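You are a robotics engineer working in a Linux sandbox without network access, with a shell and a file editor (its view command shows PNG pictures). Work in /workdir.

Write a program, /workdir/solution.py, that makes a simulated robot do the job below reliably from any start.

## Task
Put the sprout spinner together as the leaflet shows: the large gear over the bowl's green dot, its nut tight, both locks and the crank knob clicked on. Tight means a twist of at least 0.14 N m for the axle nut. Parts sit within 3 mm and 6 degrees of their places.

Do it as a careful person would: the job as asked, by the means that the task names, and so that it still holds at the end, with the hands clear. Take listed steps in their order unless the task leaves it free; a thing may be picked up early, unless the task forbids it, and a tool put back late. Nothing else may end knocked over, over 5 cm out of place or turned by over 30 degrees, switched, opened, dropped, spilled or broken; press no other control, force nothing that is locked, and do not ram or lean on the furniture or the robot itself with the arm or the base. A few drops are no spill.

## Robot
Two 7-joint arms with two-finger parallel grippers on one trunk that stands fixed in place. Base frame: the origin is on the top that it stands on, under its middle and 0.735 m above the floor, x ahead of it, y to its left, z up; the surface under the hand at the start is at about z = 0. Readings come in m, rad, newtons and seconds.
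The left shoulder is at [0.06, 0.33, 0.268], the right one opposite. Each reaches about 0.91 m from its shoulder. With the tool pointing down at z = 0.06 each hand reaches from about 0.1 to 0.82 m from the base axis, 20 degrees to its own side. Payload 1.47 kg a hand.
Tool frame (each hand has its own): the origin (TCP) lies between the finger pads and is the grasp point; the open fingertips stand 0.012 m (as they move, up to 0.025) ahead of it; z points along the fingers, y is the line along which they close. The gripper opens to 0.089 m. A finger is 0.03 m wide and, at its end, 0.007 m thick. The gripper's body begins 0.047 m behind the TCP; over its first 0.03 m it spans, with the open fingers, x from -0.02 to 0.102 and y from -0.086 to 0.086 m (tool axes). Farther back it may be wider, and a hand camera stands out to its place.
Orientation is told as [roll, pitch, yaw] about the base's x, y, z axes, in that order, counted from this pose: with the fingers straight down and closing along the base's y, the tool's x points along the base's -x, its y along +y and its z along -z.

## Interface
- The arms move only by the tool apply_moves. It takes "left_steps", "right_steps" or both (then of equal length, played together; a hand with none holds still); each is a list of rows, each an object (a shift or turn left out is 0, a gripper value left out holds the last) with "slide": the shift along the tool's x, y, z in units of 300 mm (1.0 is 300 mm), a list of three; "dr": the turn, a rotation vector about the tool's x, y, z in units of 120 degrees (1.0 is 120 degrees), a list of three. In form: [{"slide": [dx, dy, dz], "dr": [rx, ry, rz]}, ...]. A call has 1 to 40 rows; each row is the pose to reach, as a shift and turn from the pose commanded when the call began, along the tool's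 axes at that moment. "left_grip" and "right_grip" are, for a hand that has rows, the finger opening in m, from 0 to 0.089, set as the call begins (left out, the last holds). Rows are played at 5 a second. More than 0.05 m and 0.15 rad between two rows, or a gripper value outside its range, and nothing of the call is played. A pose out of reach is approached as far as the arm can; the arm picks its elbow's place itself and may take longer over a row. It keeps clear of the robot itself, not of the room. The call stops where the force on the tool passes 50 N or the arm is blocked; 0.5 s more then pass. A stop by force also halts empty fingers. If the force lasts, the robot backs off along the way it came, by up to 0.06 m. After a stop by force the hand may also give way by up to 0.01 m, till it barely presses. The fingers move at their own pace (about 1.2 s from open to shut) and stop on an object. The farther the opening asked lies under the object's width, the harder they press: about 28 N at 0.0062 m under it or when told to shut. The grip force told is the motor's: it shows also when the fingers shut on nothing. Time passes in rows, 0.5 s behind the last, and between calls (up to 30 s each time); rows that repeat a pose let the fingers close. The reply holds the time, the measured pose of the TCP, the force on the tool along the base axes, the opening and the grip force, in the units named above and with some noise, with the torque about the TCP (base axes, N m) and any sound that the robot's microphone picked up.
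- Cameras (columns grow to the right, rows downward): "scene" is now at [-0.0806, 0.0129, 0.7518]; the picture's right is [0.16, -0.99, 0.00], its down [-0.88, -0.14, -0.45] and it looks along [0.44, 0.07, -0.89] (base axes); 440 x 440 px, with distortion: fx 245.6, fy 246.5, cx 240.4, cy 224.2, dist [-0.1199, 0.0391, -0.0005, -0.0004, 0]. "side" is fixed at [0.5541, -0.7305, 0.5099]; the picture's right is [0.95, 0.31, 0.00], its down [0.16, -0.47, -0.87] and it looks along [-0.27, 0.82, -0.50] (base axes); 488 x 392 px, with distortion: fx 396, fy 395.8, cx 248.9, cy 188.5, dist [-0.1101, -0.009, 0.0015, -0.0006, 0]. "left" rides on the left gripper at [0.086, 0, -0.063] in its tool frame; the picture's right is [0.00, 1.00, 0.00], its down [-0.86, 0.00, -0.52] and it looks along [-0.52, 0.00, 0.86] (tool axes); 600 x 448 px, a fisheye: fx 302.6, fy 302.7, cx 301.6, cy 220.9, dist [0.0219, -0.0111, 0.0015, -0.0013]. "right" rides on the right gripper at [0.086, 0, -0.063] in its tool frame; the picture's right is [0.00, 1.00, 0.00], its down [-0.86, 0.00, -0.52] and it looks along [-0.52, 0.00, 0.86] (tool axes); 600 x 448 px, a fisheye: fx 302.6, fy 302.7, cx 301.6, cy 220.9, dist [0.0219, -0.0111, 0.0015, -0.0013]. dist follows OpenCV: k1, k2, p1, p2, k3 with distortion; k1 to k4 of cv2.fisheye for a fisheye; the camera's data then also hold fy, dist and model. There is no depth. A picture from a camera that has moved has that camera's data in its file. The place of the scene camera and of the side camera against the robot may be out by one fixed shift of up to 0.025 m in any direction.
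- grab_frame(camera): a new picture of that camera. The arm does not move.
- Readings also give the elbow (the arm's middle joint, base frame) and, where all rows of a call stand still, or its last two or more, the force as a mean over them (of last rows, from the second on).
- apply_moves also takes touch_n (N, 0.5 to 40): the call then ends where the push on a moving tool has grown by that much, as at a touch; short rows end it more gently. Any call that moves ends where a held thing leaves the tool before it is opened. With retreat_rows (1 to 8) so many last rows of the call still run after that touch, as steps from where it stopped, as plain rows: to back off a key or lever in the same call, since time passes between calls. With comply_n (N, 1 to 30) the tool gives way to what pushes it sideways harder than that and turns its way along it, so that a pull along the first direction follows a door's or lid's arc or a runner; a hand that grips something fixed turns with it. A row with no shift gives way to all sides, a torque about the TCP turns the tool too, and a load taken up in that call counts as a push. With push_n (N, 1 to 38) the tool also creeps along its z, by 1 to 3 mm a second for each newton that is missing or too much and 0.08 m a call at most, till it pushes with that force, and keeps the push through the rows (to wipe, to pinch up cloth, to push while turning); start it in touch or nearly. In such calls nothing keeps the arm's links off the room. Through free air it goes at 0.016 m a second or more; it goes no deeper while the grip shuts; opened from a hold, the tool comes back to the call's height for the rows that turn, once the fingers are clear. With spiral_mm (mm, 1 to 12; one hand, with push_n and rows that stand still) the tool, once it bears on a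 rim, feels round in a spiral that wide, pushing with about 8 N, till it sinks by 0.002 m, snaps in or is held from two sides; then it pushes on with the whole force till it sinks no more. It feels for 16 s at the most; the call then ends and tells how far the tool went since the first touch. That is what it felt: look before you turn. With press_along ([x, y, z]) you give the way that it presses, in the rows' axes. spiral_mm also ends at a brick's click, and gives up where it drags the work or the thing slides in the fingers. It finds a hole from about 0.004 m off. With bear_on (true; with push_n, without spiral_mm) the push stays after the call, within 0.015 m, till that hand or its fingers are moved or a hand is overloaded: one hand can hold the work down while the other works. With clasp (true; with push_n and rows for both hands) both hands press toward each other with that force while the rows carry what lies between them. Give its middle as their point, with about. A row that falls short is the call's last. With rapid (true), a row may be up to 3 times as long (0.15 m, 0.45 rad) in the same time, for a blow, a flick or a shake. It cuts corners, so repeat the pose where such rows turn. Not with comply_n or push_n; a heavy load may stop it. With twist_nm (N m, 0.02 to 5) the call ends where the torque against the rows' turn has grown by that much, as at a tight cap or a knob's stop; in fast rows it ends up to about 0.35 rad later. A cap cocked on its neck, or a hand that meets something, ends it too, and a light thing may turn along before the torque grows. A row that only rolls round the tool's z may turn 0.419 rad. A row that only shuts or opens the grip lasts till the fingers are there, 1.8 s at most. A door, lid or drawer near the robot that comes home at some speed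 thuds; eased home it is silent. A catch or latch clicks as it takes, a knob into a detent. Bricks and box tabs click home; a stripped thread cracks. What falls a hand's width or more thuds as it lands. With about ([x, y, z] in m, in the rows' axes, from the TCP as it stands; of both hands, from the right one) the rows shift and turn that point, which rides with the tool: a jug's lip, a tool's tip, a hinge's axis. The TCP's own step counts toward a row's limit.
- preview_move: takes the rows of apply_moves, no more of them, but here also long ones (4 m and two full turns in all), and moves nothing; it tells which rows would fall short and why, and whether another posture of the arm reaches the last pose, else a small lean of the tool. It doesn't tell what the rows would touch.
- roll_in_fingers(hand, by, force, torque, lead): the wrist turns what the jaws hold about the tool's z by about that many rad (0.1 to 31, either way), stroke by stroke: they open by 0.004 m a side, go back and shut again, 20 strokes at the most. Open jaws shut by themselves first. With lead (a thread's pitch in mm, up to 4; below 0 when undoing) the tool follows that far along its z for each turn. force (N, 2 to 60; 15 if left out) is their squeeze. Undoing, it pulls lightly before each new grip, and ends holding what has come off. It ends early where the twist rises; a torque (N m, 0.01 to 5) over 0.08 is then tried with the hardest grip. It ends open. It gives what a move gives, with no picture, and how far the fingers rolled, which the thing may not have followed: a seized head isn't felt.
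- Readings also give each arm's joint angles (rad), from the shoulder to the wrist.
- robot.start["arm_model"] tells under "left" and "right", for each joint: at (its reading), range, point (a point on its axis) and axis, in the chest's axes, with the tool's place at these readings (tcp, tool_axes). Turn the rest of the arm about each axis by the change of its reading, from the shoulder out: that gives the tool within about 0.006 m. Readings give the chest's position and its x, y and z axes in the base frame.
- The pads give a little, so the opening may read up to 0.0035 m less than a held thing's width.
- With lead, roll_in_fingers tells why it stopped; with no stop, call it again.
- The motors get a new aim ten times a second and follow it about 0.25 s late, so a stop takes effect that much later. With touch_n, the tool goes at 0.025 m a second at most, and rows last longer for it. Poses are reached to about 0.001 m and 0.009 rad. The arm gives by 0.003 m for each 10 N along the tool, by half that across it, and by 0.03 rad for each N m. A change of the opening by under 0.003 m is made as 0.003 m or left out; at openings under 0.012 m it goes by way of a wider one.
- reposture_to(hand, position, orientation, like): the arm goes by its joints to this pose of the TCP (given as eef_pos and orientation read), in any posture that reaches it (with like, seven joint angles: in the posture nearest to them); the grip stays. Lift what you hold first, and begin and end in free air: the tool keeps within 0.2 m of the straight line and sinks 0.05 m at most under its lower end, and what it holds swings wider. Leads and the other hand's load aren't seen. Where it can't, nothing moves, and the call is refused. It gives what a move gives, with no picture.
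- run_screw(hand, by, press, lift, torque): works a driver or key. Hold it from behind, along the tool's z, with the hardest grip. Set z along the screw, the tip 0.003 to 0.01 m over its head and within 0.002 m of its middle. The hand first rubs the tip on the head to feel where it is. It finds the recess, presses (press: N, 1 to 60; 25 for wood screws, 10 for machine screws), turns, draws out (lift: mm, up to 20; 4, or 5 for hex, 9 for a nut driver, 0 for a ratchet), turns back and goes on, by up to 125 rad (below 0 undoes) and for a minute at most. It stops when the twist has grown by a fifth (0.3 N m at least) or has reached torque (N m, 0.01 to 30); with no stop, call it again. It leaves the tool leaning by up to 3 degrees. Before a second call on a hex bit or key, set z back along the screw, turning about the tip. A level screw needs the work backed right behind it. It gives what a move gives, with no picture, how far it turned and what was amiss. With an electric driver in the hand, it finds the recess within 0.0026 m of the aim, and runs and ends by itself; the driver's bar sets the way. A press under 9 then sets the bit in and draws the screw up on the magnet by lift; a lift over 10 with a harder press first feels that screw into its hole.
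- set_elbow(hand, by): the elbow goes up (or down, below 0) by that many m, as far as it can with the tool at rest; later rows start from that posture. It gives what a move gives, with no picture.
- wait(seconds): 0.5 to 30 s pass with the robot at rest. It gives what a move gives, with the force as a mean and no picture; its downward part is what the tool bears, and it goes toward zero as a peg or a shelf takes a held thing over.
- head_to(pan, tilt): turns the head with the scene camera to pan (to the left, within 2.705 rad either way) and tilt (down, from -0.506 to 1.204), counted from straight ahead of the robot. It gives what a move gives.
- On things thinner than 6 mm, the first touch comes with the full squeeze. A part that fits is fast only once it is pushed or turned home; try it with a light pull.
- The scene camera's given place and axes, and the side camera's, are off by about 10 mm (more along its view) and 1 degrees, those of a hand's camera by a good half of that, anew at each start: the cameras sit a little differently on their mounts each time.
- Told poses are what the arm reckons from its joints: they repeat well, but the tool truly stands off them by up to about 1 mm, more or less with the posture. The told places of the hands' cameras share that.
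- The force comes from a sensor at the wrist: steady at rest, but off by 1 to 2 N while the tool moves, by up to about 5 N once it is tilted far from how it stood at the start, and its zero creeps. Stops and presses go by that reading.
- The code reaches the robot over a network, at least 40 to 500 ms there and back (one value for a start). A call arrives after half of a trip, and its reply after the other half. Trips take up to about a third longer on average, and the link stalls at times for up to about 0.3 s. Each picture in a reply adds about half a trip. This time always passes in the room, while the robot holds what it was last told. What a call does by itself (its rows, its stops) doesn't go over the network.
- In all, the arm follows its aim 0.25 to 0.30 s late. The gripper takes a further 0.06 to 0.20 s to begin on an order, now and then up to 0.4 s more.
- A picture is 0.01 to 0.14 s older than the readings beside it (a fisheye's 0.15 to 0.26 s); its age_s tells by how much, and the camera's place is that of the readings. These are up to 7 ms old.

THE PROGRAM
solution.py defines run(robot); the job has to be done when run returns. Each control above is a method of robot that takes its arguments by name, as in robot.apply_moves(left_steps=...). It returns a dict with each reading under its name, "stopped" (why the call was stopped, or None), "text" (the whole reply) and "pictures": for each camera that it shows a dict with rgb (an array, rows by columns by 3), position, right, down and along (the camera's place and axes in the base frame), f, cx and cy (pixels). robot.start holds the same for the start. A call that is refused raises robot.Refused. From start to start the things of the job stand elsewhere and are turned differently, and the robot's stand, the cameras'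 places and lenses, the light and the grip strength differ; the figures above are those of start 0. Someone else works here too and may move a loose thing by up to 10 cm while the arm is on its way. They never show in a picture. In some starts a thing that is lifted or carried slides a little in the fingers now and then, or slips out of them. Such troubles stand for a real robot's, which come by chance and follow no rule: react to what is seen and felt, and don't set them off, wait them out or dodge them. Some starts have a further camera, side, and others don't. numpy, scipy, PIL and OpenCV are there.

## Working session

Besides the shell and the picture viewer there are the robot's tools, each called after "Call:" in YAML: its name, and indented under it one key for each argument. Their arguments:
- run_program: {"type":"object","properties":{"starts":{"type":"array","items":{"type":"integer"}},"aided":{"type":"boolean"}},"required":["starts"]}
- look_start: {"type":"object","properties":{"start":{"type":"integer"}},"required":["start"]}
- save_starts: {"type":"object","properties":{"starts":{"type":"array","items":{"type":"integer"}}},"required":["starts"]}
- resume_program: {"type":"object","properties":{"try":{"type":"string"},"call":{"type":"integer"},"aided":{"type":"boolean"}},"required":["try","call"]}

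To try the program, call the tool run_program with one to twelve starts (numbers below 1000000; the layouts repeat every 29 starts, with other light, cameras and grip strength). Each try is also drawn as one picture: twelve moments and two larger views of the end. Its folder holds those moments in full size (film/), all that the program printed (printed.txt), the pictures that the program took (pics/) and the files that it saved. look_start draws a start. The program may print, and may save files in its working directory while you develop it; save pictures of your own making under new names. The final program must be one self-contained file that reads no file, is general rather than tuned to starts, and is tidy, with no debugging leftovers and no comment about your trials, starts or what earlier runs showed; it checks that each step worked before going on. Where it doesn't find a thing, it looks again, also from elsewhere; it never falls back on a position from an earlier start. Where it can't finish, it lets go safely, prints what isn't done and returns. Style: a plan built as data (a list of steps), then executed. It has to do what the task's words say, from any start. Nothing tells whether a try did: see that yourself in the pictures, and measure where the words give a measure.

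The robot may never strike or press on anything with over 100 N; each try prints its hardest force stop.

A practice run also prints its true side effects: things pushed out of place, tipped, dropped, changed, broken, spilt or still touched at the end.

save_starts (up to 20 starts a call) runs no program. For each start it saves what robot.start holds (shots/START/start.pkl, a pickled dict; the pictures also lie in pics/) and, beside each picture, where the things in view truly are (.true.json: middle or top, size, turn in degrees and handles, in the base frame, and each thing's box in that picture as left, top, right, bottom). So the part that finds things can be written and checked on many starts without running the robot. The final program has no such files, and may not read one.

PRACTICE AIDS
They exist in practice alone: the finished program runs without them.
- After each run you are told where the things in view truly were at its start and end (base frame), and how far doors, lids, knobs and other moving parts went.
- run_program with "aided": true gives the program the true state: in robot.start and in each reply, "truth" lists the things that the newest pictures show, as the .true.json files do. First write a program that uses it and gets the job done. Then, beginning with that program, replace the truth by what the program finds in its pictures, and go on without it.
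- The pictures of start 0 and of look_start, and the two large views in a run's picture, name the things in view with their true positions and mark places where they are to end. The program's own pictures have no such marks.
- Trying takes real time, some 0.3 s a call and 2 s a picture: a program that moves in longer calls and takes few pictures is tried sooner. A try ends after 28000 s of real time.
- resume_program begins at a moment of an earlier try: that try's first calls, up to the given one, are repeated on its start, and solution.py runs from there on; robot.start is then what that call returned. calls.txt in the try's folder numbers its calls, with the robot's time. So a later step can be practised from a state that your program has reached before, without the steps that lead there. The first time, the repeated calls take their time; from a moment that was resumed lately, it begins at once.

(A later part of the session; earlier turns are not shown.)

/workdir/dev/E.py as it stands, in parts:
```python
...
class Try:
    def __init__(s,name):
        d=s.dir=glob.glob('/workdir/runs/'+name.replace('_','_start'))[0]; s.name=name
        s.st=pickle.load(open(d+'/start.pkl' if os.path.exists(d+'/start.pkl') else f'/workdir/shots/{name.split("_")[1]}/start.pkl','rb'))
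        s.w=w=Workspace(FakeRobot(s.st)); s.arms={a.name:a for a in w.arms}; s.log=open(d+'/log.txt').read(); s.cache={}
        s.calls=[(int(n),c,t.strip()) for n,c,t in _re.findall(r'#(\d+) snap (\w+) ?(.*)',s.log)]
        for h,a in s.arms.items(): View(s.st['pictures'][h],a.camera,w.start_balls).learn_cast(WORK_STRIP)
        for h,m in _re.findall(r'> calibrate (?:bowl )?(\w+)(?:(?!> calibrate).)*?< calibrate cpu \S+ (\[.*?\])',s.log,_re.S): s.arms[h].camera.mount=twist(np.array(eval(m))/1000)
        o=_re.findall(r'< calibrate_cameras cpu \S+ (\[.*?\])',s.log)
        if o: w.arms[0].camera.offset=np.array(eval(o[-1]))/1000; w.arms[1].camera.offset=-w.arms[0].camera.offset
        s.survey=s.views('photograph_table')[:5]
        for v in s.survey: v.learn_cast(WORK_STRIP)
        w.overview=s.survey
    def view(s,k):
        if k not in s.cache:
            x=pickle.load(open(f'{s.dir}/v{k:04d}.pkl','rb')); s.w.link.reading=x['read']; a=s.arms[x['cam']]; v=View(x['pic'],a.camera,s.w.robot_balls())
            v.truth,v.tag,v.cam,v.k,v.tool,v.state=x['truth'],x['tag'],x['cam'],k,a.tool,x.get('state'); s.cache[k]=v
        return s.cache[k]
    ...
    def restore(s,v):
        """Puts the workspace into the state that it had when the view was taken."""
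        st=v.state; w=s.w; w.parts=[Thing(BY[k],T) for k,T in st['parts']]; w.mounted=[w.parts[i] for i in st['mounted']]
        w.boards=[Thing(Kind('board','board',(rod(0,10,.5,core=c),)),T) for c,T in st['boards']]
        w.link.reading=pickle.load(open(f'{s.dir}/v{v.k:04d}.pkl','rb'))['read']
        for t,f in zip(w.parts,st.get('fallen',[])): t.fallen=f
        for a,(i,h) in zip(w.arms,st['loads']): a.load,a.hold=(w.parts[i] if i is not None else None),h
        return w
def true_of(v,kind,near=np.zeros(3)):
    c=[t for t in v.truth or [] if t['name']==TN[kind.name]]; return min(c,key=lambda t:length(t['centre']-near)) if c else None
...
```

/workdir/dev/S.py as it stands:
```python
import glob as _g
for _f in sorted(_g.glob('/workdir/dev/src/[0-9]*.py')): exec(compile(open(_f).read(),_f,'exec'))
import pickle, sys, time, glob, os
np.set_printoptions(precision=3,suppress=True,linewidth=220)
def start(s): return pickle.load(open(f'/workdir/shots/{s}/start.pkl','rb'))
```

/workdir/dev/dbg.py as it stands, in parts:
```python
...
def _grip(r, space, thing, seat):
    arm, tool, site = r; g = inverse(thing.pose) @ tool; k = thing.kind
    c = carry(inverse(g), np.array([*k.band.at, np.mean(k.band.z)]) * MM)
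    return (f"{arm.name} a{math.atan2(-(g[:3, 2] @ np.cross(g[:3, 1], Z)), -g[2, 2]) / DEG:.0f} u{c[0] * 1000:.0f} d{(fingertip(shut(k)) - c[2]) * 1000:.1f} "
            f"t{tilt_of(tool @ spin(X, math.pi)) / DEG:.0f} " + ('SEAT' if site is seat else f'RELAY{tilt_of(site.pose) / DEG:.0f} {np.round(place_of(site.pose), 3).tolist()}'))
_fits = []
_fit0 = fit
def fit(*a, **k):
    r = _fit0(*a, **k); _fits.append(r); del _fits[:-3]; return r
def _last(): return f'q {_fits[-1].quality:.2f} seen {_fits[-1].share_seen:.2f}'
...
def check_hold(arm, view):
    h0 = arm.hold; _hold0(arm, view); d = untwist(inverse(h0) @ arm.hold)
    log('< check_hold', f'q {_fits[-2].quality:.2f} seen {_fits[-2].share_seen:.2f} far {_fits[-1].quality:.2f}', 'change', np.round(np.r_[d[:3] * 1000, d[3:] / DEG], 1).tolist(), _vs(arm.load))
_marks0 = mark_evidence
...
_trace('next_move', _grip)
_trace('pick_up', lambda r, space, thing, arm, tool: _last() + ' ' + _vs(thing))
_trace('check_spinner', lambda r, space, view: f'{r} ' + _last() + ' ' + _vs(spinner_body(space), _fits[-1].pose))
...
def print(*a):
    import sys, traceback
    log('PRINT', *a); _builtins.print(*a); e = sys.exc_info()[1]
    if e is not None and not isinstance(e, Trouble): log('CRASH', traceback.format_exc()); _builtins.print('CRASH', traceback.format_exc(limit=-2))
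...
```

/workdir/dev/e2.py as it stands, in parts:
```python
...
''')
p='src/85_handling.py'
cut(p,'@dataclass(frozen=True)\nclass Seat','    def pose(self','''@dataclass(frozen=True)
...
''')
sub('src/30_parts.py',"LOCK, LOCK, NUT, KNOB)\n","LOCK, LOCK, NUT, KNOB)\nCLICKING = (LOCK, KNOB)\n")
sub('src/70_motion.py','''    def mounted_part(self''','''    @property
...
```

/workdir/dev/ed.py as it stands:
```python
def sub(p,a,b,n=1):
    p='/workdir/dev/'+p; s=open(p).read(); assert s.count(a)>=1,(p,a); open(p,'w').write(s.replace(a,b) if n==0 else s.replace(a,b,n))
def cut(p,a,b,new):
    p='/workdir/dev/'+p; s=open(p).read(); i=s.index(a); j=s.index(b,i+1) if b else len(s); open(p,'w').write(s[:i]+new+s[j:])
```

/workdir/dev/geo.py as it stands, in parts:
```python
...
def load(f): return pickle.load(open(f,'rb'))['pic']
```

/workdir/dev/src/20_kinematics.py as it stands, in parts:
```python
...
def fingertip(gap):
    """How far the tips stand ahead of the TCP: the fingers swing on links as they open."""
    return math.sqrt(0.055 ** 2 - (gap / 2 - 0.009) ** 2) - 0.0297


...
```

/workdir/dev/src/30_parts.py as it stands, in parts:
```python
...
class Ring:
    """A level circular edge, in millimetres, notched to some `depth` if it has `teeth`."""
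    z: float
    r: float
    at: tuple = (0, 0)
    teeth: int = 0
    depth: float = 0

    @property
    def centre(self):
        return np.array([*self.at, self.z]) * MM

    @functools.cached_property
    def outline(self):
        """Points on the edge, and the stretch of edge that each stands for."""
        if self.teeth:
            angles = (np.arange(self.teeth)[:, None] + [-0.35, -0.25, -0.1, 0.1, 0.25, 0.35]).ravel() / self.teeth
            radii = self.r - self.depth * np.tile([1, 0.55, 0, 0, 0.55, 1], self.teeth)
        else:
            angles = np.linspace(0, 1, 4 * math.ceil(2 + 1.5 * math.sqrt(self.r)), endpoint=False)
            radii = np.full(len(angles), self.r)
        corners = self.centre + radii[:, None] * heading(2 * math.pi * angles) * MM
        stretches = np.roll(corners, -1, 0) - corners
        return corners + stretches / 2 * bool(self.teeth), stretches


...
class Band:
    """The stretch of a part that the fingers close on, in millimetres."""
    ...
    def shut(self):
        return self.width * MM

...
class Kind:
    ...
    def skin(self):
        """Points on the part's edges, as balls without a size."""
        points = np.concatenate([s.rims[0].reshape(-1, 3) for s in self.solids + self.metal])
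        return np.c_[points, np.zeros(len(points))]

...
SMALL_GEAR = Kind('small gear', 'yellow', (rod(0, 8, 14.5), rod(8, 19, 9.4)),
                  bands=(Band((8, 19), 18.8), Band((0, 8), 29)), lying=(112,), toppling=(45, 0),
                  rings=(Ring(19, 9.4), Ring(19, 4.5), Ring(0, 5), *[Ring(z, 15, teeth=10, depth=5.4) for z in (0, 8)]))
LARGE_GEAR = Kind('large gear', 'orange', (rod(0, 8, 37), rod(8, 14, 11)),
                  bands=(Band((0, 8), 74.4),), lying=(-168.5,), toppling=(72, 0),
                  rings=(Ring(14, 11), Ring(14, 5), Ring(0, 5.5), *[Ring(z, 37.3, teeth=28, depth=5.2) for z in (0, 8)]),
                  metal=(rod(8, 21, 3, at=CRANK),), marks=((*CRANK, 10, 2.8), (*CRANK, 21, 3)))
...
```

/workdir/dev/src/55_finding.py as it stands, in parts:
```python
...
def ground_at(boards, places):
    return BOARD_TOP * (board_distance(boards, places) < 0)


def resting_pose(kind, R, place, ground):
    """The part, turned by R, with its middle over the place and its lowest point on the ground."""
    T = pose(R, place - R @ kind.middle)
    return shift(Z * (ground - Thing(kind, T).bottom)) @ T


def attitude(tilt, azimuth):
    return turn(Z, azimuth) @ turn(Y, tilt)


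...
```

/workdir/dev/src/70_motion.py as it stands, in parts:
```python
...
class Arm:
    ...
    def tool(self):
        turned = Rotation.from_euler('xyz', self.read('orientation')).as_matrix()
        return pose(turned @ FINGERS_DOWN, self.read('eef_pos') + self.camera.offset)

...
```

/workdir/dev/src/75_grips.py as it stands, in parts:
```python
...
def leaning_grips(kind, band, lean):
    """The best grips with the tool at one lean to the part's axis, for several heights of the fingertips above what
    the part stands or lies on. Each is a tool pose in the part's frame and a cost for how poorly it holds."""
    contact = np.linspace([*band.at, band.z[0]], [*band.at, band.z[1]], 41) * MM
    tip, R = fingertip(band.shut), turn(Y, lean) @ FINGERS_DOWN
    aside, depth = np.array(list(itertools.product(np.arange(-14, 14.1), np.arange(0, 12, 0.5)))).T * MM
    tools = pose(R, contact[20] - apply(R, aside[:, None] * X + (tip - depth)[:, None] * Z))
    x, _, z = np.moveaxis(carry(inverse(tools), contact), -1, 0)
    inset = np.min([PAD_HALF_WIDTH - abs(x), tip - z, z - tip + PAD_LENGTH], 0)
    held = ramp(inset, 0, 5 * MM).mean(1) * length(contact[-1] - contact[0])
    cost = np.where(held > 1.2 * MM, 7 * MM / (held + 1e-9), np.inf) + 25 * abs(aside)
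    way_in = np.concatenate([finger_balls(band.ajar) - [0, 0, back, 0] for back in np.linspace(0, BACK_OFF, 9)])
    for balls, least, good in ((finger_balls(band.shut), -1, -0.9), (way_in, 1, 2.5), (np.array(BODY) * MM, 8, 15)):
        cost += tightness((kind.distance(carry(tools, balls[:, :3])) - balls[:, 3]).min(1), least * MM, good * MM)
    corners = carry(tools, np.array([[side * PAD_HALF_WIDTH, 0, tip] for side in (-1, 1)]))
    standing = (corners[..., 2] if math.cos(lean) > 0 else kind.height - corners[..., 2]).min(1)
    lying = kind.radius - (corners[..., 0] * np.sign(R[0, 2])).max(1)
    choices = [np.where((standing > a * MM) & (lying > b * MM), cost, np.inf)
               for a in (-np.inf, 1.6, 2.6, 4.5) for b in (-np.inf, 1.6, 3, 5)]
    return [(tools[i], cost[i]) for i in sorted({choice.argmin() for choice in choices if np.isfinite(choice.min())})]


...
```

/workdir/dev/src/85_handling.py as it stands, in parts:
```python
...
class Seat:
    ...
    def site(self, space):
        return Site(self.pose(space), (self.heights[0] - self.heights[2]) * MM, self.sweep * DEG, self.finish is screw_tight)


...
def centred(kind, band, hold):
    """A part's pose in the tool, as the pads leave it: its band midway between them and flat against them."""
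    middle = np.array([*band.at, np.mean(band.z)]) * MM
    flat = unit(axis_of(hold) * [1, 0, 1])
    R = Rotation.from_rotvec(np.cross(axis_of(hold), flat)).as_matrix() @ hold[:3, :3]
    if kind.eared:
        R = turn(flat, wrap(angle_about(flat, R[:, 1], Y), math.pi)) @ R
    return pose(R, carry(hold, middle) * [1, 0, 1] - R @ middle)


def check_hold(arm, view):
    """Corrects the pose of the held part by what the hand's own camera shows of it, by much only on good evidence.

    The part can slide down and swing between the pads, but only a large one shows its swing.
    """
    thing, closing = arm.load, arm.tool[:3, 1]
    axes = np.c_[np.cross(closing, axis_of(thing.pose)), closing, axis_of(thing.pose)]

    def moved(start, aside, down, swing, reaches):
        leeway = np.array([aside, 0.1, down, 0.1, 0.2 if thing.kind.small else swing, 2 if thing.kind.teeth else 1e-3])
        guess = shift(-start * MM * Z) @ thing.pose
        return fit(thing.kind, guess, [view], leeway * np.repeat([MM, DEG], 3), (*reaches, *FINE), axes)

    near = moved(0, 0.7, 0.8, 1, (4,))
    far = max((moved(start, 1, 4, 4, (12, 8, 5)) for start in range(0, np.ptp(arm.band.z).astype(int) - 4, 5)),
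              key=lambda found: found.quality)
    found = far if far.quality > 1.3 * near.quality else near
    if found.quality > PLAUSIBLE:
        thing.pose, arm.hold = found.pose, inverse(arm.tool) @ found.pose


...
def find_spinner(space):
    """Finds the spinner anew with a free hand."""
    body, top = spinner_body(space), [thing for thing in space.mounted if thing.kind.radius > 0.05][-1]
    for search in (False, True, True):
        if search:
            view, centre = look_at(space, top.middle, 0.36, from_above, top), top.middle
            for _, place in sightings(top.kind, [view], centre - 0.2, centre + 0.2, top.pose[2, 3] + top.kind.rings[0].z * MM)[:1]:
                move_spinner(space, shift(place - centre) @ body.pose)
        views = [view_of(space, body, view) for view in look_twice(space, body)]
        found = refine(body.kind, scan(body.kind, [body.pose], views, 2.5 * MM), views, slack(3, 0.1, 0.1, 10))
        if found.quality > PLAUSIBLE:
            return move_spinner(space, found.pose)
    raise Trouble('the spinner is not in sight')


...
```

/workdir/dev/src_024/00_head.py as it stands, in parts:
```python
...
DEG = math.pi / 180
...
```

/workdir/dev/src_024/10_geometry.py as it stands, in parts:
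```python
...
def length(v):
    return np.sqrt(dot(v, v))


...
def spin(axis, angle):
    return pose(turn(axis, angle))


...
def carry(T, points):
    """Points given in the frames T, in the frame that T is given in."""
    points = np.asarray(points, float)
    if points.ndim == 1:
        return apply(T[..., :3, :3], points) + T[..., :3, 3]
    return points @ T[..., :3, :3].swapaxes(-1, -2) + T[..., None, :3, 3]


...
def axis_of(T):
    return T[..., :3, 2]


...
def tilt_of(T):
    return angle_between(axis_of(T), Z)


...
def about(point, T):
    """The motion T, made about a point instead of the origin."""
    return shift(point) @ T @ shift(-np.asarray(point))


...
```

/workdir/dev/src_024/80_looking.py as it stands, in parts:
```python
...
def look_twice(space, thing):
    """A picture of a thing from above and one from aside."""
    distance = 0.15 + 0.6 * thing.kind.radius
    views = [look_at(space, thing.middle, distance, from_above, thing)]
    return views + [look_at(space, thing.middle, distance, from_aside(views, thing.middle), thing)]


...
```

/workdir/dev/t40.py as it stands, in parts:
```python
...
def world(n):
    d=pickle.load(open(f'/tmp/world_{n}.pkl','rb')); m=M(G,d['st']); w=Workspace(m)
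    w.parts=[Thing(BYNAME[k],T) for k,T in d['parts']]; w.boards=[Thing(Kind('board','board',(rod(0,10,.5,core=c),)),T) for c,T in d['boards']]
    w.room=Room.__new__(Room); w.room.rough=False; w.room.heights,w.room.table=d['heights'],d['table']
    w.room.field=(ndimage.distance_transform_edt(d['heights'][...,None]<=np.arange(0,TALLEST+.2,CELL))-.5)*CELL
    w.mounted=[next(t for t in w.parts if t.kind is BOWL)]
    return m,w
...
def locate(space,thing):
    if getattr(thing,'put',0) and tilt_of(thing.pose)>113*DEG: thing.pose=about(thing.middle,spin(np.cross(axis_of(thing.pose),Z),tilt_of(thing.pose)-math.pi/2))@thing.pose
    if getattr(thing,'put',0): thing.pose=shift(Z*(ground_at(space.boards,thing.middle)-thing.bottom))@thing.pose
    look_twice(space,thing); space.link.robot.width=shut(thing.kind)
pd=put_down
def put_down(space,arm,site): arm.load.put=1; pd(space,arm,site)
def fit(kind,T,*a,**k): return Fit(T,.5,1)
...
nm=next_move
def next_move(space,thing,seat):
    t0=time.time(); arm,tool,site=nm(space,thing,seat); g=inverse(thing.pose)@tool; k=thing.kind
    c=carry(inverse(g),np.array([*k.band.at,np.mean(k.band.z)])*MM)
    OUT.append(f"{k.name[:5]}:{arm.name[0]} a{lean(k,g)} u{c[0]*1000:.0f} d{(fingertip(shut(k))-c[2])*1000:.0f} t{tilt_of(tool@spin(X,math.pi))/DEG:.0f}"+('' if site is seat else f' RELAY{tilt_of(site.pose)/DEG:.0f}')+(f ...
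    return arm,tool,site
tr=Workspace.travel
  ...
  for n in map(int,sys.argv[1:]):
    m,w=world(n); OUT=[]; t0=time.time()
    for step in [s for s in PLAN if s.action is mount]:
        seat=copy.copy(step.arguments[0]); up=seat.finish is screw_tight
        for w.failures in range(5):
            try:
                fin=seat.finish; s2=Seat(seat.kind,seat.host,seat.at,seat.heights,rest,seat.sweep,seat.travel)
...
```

```bash
cd /workdir/dev; cat > e1.py <<'EOF'
from ed import *
sub('dbg.py',"arm, tool, site = r; g","arm, band, tool, site = r; g")
sub('dbg.py',"[*k.band.at, np.mean(k.band.z)]","[*band.at, np.mean(band.z)]")
sub('dbg.py','''return (f"{arm.name} a{''','''return (f"{arm.name} {'SPARE ' * k.bands.index(band)}a{''')
sub('dbg.py',"fingertip(shut(k))","fingertip(band.shut)")
sub('dbg.py',"lambda r, space, thing, arm, tool:","lambda r, space, thing, arm, band, tool:")
sub('dbg.py',"r = _fit0(*a, **k); _fits.append(r); del _fits[:-3]; return r","r = _fit0(*a, **k); _fits.append(r); del _fits[:-9]; return r")
sub('dbg.py',"h0 = arm.hold; _hold0","h0 = arm.hold; _fits.clear(); _hold0")
sub('dbg.py',"f'q {_fits[-2].quality:.2f} seen {_fits[-2].share_seen:.2f} far {_fits[-1].quality:.2f}'","f'q {_fits[0].quality:.2f} seen {_fits[0].share_seen:.2f} far {max(f.quality for f in _fits[1:]):.2f}'")
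sub('t40.py',"    if getattr(thing,'put',0) and tilt_of(thing.pose)>113*DEG: thing.pose=about(thing.middle,spin(np.cross(axis_of(thing.pose),Z),tilt_of(thing.pose)-math.pi/2))@thing.pose\n","    if getattr(thing,'after',None) is not None: thing.pose,thing.after=thing.after,None\n")
sub('t40.py',"look_twice(space,thing); space.link.robot.width=shut(thing.kind)","look_twice(space,thing)")
sub('t40.py',"arm.load.put=1; pd","arm.load.put=1; arm.load.after=site.after; pd")
sub('t40.py',"arm,tool,site=nm(space,thing,seat); g","arm,band,tool,site=nm(space,thing,seat); space.link.robot.width=band.shut; g")
sub('t40.py',"[*k.band.at,np.mean(k.band.z)]","[*band.at,np.mean(band.z)]")
sub('t40.py',"fingertip(shut(k))","fingertip(band.shut)")
sub('t40.py',"{arm.name[0]} a{lean","{arm.name[0]}{'*'*k.bands.index(band)} a{lean")
sub('t40.py',"return arm,tool,site","return arm,band,tool,site")
sub('t40.py',"    m,w=world(n); OUT=[]; t0=time.time()\n","""    m,w=world(n); OUT=[]; t0=time.time()
    for t in w.parts:
        if os.environ.get('FLIP') and t.kind in (SMALL_GEAR,LARGE_GEAR):
            t.pose=resting_pose(t.kind,attitude((180 if t.kind.small else -168.5)*DEG,n),t.middle*[1,1,0],ground_at(w.boards,t.middle))
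""")
sub('E.py',"a.load,a.hold=(w.parts[i] if i is not None else None),h","a.load,a.hold=(w.parts[i] if i is not None else None),h; a.band=a.load and a.load.kind.bands[0]")
EOF
python e1.py; cat > t88.py <<'EOF'
from E import *
import collections
rows=collections.defaultdict(list)
for d in sorted(glob.glob('/workdir/runs/'+sys.argv[1]+'_*')):
    r=Try(d[14:].replace('start',''))
    for k,c,t in r.calls:
        if t in('mount','put_down'):
            v=r.view(k); w=r.restore(v); a=r.arms[v.cam]
            if not a.load: continue
            th=a.load; th.pose=a.tool@a.hold; tr=true_of(v,th.kind,th.middle)
            if not tr: continue
            err=lambda T:(carry(T,Z*th.kind.skin[:,2].max()/2)-tr['centre'])*1e3
            e0=err(th.pose); T0,h0=th.pose,a.hold; check_hold(a,v); e1=err(th.pose)
            th.pose,a.hold=T0,h0; b=a.band; a.band=Band((0,5),b.width); check_hold(a,v); e2=err(th.pose); a.band=b
            if length(e1-e2)>1 or length(e1)>4: print(r.name,k,th.kind.name,'before',e0.round(1),'single',e2.round(1),'multi',e1.round(1))
            rows[th.kind.name].append((length(e0),length(e2),length(e1)))
            r.cache.clear()
for k,v in rows.items(): print(k,len(v),np.median(v,0).round(1),np.mean(v,0).round(1))
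EOF
(python t88.py 024 > /tmp/a.txt 2>&1 &) ; python t88.py 023; sleep 5; cat /tmp/a.txt
```

```text
023_2 232 lock before [ -0.5 -10.9  -3.6] single [ -0.5 -10.9  -3.6] multi [ -0.5 -10.9  -3.6]
023_2 337 lock before [ 2.2 10.   1.4] single [ 2.2 10.   1.4] multi [ 2.3  9.7 -8.6]
023_23 67 basket before [-2.4  1.1  1.8] single [-3.5  1.3 -4.1] multi [-3.6  1.3 -4.2]
023_23 377 knob before [0.4 0.4 1.9] single [0.4 5.  2.6] multi [0.4 5.  2.6]
basket 14 [1.2 1.  1. ] [1.4 1.4 1.4]
drive disc 11 [1.5 1.5 1.5] [1.8 1.6 1.6]
lid 12 [1.5 1.3 1.2] [2.6 1.4 1.4]
lock 26 [1.1 1.1 1.1] [1.9 1.9 2. ]
small gear 10 [1.3 1.4 1.4] [1.4 1.4 1.4]
large gear 9 [1.8 1.9 1.9] [1.7 2.  2. ]
nut 11 [0.9 0.9 0.9] [1. 1. 1.]
knob 9 [1.7 1.2 1.2] [1.4 1.7 1.7]
024_18 353 knob before [-0.2 -0.5 -0.6] single [-0.2 -0.5 -0.6] multi [-4.6  3.8 -5.3]
024_23 106 basket before [2.4 0.3 9.7] single [2.4 0.3 9.7] multi [-0.7  0.2 -0.9]
024_23 116 basket before [ 1.6  1.4 10.2] single [1.3 1.3 9.3] multi [1.3 1.3 9.3]
024_5 361 large gear before [ 0.9  0.8 11.6] single [ 0.9  0.8 11.6] multi [ 0.9  0.8 11.6]
024_5 385 large gear before [ 1.1  1.2 10.4] single [ 1.1  1.2 10.4] multi [ 1.1  1.2 10.4]
024_5 392 large gear before [ 3.9 -0.8 15.6] single [ 3.9 -0.8 15.6] multi [ 3.9 -0.8 15.6]
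024_5 431 large gear before [-3.1 -4.1  5.3] single [-3.7 -4.8 11. ] multi [-3.7 -4.8 11. ]
024_5 455 large gear before [-1.8 -3.2 10.7] single [-1.8 -3.2 10.7] multi [-1.8 -3.2 10.7]
024_5 463 large gear before [-3.  -2.9 14.1] single [-2.9 -2.8 14.3] multi [-2.9 -2.8 14.3]
024_5 489 large gear before [-5.1  0.8 15.2] single [-5.1  0.8 15.2] multi [-5.1  0.8 15.2]
024_9 404 knob before [ 2.  -2.9  3. ] single [ 1.5 -2.4  3.6] multi [ 1.5 -2.4  3.6]
024_9 409 knob before [ 1.9 -2.4  3.2] single [ 1.6 -2.1  3.5] multi [ 1.6 -2.1  3.5]
basket 18 [1.1 1.2 1.1] [2.6 2.3 1.8]
drive disc 12 [1.3 1.6 1.6] [1.5 1.6 1.6]
lid 14 [1.1 1.2 1.2] [1.7 1.5 1.5]
lock 30 [1.3 1.  1. ] [1.3 1.2 1.2]
small gear 13 [1.1 1.1 1.1] [1.3 1.2 1.2]
large gear 20 [1.9 2.2 2.2] [5.3 5.8 5.8]
nut 20 [1.2 1.  1. ] [1.4 1.1 1.1]
knob 17 [1.1 1.2 1.3] [1.6 1.7 2.1]
```

```bash
cd /workdir/dev; cat > e1.py <<'EOF'
from ed import *
sub('src/85_handling.py',"""    far = max((moved(start, 1, 4, 4, (12, 8, 5)) for start in range(0, np.ptp(arm.band.z).astype(int) - 4, 5)),
              key=lambda found: found.quality)
""","""    far = max((moved(start, 1, 4, 4, (12, 8, 5)) for start in ((0, 5, 10) if thing.kind.wide else (0,))),
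              key=lambda found: found.quality)
""")
sub('src/30_parts.py',"""    @property
    def teeth(self):""","""    @property
    def wide(self):
        return self.radius > 0.05

    @property
    def teeth(self):""")
sub('src/85_handling.py',"if thing.kind.radius > 0.05][-1]","if thing.kind.wide][-1]")
EOF
python e1.py; ls /tmp/world_*.pkl | wc -l; (python t40.py 0 1 2 3 4 5 6 7 > /tmp/a.txt 2>&1 &) ; python t40.py 9 11 12 16 17 22 23 2>&1 | cut -c1-600; sleep 20; cut -c1-600 /tmp/a.txt
```

```text
15
/workdir/dev/src/70_motion.py:42: UserWarning: Gimbal lock detected. Setting third angle to zero since it is not possible to uniquely determine all angles.
  reply = getattr(self.robot, control)(**arguments)
9 sim 386 cpu 37 baske:r a8 u-1 d4 t6 | drive:l a-8 u0 d12 t7 | lid:r a0 u-0 d11 t0 | lock:r a-15 u0 d2 t15 | lock:l a30 u-11 d2 t33 | small:l a-15 u-7 d4 t15 | large:l a45 u-13 d1 t33 | nut:r a-30 u-0 d7 t30 RELAY0 [6s] | nut:l a-0 u0 d12 t0 | knob:r a60 u9 d4 t30 [5s] setbacks 0
11 sim 380 cpu 21 baske:l a15 u-4 d3 t15 | drive:l a8 u-0 d12 t1 | lid:r a0 u-0 d11 t0 | lock:l a-30 u11 d2 t34 | lock:r a-30 u10 d4 t30 | small:l a15 u5 d4 t9 | large:r a38 u-13 d1 t29 | nut:r a-15 u-8 d10 t15 RELAY0 [5s] | nut:l a-0 u-0 d12 t0 | knob:r a60 u9 d4 t30 setbacks 0
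12 sim 366 cpu 21 baske:l a15 u-4 d3 t15 | drive:l a-7 u0 d12 t7 | lid:l a-0 u-0 d11 t0 | lock:l a0 u0 d6 t0 | lock:l a-90 u11 d4 t5 RELAY90 [5s] | lock:l a-45 u-8 d1 t45 | small:l a-30 u7 d2 t29 | large:l a-15 u12 d1 t15 | nut:l a-0 u0 d12 t0 | knob:l a-75 u-3 d3 t15 setbacks 0
16 sim 426 cpu 31 baske:l a-30 u11 d5 t30 | drive:l a-15 u-0 d11 t15 | lid:r a0 u0 d11 t0 | lock:r a-75 u8 d1 t15 | lock:r a-30 u10 d4 t30 | small:r a-15 u-5 d5 t15 | large:r a-30 u13 d2 t23 | nut:r a-120 u-11 d4 t60 RELAY115 [10s] | nut:r a60 u-1 d1 t30 RELAY0 [4s] | nut:r a-0 u-0 d12 t0 | knob:r a-30 u-11 d6 t60 setbacks 0
17 sim 413 cpu 27 baske:l a8 u-1 d4 t7 | drive:l a-7 u0 d12 t9 | lid:r a-0 u0 d11 t0 | lock:r a-30 u11 d2 t30 | lock:l a0 u0 d6 t0 | small:l a15 u7 d4 t15 | large:r a0 u-0 d1 t0 | nut:r a-30 u-0 d7 t30 RELAY0 [5s] | nut:l a-0 u0 d12 t0 | knob:r a-105 u3 d3 t15 RELAY90 [5s] | knob:r a-45 u-9 d3 t45 setbacks 0
22 sim 448 cpu 34 baske:r a15 u-4 d3 t14 | drive:l a0 u-0 d12 t0 | lid:r a-0 u-0 d11 t0 | lock:r a-15 u-0 d2 t15 | lock:l a-120 u6 d1 t20 RELAY90 [12s] | lock:r a90 u-9 d6 t0 | small:l a15 u5 d4 t15 | large:r a0 u0 d1 t0 | nut:r a-30 u-8 d2 t30 RELAY0 [5s] | nut:l a-0 u0 d12 t0 | knob:r a-60 u-8 d1 t32 setbacks 0
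23 sim 330 cpu 22 baske:r a-30 u11 d5 t22 | drive:r a-0 u-0 d12 t0 | lid:r a-0 u-0 d11 t0 | lock:r a0 u-0 d6 t0 | lock:r a90 u-11 d5 t0 | small:l a15 u7 d5 t15 | large:r a-45 u13 d1 t33 | nut:r a-0 u0 d12 t1 | knob:r a-90 u-0 d4 t10 setbacks 0
/workdir/dev/src/70_motion.py:42: UserWarning: Gimbal lock detected. Setting third angle to zero since it is not possible to uniquely determine all angles.
  reply = getattr(self.robot, control)(**arguments)
0 sim 381 cpu 36 baske:l a7 u-1 d5 t8 | drive:l a-0 u0 d12 t0 | lid:l a-0 u0 d11 t0 | lock:r a-30 u10 d5 t30 | lock:l a-30 u11 d2 t30 | small:r a15 u3 d4 t15 [3s] | large:l a0 u-0 d1 t0 | nut:r a0 u-0 d12 t0 | knob:r a-120 u9 d4 t30 RELAY90 [9s] | knob:r a-30 u-11 d6 t60 setbacks 0
1 sim 361 cpu 21 baske:l a7 u-1 d4 t8 | drive:l a-0 u0 d12 t0 | lid:r a0 u-0 d11 t5 | lock:r a-15 u-0 d2 t15 | lock:r a-0 u0 d6 t0 | small:l a15 u3 d4 t15 | large:r a-23 u13 d1 t22 | nut:r a-30 u0 d7 t30 RELAY0 [6s] | nut:r a-0 u0 d12 t0 | knob:r a60 u9 d4 t30 setbacks 0
2 sim 481 cpu 42 baske:l a-30 u11 d5 t30 | drive:l a0 u-0 d11 t0 | lid:r a-0 u-0 d11 t0 | lock:l a-30 u10 d4 t30 | lock:r a-30 u11 d2 t30 | small:r a-15 u-3 d4 t16 | large:l a30 u-13 d1 t21 | nut:r a-135 u-11 d3 t45 RELAY115 [12s] | nut:l a60 u1 d3 t30 RELAY0 [5s] | nut:l a-0 u0 d12 t0 | knob:l a-105 u3 d4 t15 RELAY90 [6s] | knob:l a-75 u-3 d3 t15 setbacks 0
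3 sim 383 cpu 21 baske:r a8 u-1 d5 t7 | drive:l a-7 u0 d12 t3 | lid:r a0 u-0 d11 t0 | lock:r a-15 u-8 d0 t15 | lock:r a-15 u7 d2 t15 | small:r a-15 u-7 d4 t15 | large:r a37 u-13 d1 t27 | nut:r a-30 u-0 d7 t30 RELAY0 [5s] | nut:l a0 u-0 d12 t0 | knob:r a-45 u-9 d3 t45 setbacks 0
4 sim 389 cpu 21 baske:l a7 u-1 d4 t7 | drive:l a-38 u0 d10 t33 | lid:r a0 u-0 d11 t0 | lock:r a0 u-0 d6 t0 | lock:r a0 u-0 d6 t0 | small:l a15 u5 d4 t15 | large:r a38 u-13 d1 t29 | nut:r a-15 u-0 d10 t15 RELAY0 [4s] | nut:l a0 u-0 d12 t0 | knob:r a60 u9 d4 t30 setbacks 0
5 sim 364 cpu 17 baske:l a7 u-1 d5 t7 | drive:r a-38 u-0 d10 t37 | lid:r a-0 u-0 d11 t0 | lock:r a-30 u11 d2 t30 | lock:r a0 u-0 d6 t0 | small:l a15 u5 d5 t15 | large:r a-38 u13 d1 t29 | nut:r a-0 u0 d12 t0 | knob:r a75 u7 d3 t18 setbacks 0
6 sim 493 cpu 34 baske:r a15 u-4 d3 t15 | drive:l a-0 u-0 d12 t0 | lid:r a-0 u0 d11 t0 | lock:r a-90 u0 d4 t5 RELAY90 [5s] | lock:r a90 u-11 d5 t0 | lock:l a-15 u-0 d2 t15 | small:l a-15 u-7 d4 t15 | large:r a-22 u12 d1 t22 | nut:r a-30 u-7 d5 t30 RELAY0 [4s] | nut:r a-0 u0 d12 t0 | knob:r* a135 u-11 d2 t35 RELAY90 [5s] | knob:l a-45 u-9 d3 t45 setbacks 0
7 sim 348 cpu 13 baske:r a22 u-10 d5 t15 | drive:l a0 u-0 d12 t1 | lid:r a0 u-0 d11 t0 | lock:r a-30 u10 d5 t30 | lock:l a90 u-8 d4 t6 | small:l a-15 u-7 d4 t15 | large:r a15 u-12 d1 t10 | nut:l a-0 u-0 d11 t2 | knob:r a60 u9 d4 t30 setbacks 0
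```

```bash
cd /workdir; ls dev/src; wc -l dev/src/*; ls runs | tail -5; cat dev/t40.py
```

```text
00_head.py
10_geometry.py
20_kinematics.py
30_parts.py
40_views.py
50_fitting.py
55_finding.py
60_room.py
70_motion.py
75_grips.py
80_looking.py
85_handling.py
90_plan.py
    39 dev/src/00_head.py
   170 dev/src/10_geometry.py
   119 dev/src/20_kinematics.py
   168 dev/src/30_parts.py
   138 dev/src/40_views.py
   176 dev/src/50_fitting.py
   175 dev/src/55_finding.py
    68 dev/src/60_room.py
   350 dev/src/70_motion.py
   177 dev/src/75_grips.py
   274 dev/src/80_looking.py
   395 dev/src/85_handling.py
    54 dev/src/90_plan.py
  2303 total
024_start5
024_start6
024_start8
024_start9
025_start35
exec(open('/workdir/dev/S.py').read())
from mock import Mock
import traceback
G=globals()
BYNAME={k.name:k for k in PARTS}
class M(Mock):
    def apply_moves(s,**k):
        r=Mock.apply_moves(s,**k); r['stopped']=None
        for h in s.c:
            if k.get(h+'_grip')==0: r[h+'_finger_gap']=s.width
        return r
    def reposture_to(s,**k): r=Mock.reposture_to(s,**k); r['stopped']=None; return r
    def grab_frame(s,camera): return Mock.grab_frame(s,camera)
def world(n):
    d=pickle.load(open(f'/tmp/world_{n}.pkl','rb')); m=M(G,d['st']); w=Workspace(m)
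    w.parts=[Thing(BYNAME[k],T) for k,T in d['parts']]; w.boards=[Thing(Kind('board','board',(rod(0,10,.5,core=c),)),T) for c,T in d['boards']]
    w.room=Room.__new__(Room); w.room.rough=False; w.room.heights,w.room.table=d['heights'],d['table']
    w.room.field=(ndimage.distance_transform_edt(d['heights'][...,None]<=np.arange(0,TALLEST+.2,CELL))-.5)*CELL
    w.mounted=[next(t for t in w.parts if t.kind is BOWL)]
    return m,w
class FV:
    def __init__(s,arm): s.eye=place_of(arm.tool@arm.lens)
Workspace.snap=lambda w,arm: FV(arm)
def view_of(space,thing,view): return view
def locate(space,thing):
    if getattr(thing,'after',None) is not None: thing.pose,thing.after=thing.after,None
    if getattr(thing,'put',0): thing.pose=shift(Z*(ground_at(space.boards,thing.middle)-thing.bottom))@thing.pose
    look_twice(space,thing)
pd=put_down
def put_down(space,arm,site): arm.load.put=1; arm.load.after=site.after; pd(space,arm,site)
def fit(kind,T,*a,**k): return Fit(T,.5,1)
def slide_on(arm,seat,target): arm.go(target@inverse(arm.hold)); return True
def secure(space): pass
def refine(kind,T,*a,**k): return Fit(T,.5,1)
def mark_evidence(*a): return None,np.array([0,1,3.])
def inspect(space,thing,seat): look_twice(space,thing); return True
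def lean(kind,G): return f'{math.atan2(-(G[:3,2]@np.cross(G[:3,1],Z)),-G[2,2])/DEG:.0f}'
nm=next_move
def next_move(space,thing,seat):
    t0=time.time(); arm,band,tool,site=nm(space,thing,seat); space.link.robot.width=band.shut; g=inverse(thing.pose)@tool; k=thing.kind
    c=carry(inverse(g),np.array([*band.at,np.mean(band.z)])*MM)
    OUT.append(f"{k.name[:5]}:{arm.name[0]}{'*'*k.bands.index(band)} a{lean(k,g)} u{c[0]*1000:.0f} d{(fingertip(band.shut)-c[2])*1000:.0f} t{tilt_of(tool@spin(X,math.pi))/DEG:.0f}"+('' if site is seat else f' RELAY{tilt_of(site.pose)/DEG:.0f}')+(f' [{time.time()-t0:.0f}s]' if time.time()-t0>3 else ''))
    return arm,band,tool,site
tr=Workspace.travel
def travel(s,arm,target,then=()):
    try: tr(s,arm,target,then)
    except Trouble as e:
        goal=arm.chain.posture(target)
        if goal is not None and os.environ.get('V'):
            print('travel failed',e,OUT[-1:],'load',arm.load and arm.load.kind.name,arm.q.round(2),goal.round(2),'ends',s.posture_clearance(arm,np.array([arm.q,goal])))
            print('  routes',np.array([s.route_clearance(arm,st)*1000 for st in arm.routes(goal)]).round().astype(int))
        raise
Workspace.travel=travel
if __name__=='__main__':
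  for n in map(int,sys.argv[1:]):
    m,w=world(n); OUT=[]; t0=time.time()
    for t in w.parts:
        if os.environ.get('FLIP') and t.kind in (SMALL_GEAR,LARGE_GEAR):
            t.pose=resting_pose(t.kind,attitude((180 if t.kind.small else -168.5)*DEG,n),t.middle*[1,1,0],ground_at(w.boards,t.middle))
    for step in [s for s in PLAN if s.action is mount]:
        seat=copy.copy(step.arguments[0]); up=seat.finish is screw_tight
        for w.failures in range(5):
            try:
                fin=seat.finish; s2=Seat(seat.kind,seat.host,seat.at,seat.heights,rest,seat.sweep,seat.travel)
                object.__setattr__(s2,'site',seat.site); mount(w,s2); break
            except Trouble as e:
                OUT.append(f'!!{e}'); recover(w)
        else: break
    print(n,f'sim {m.r["time"]:.0f} cpu {time.time()-t0:.0f}',' | '.join(OUT), 'setbacks',len(w.setbacks))
```

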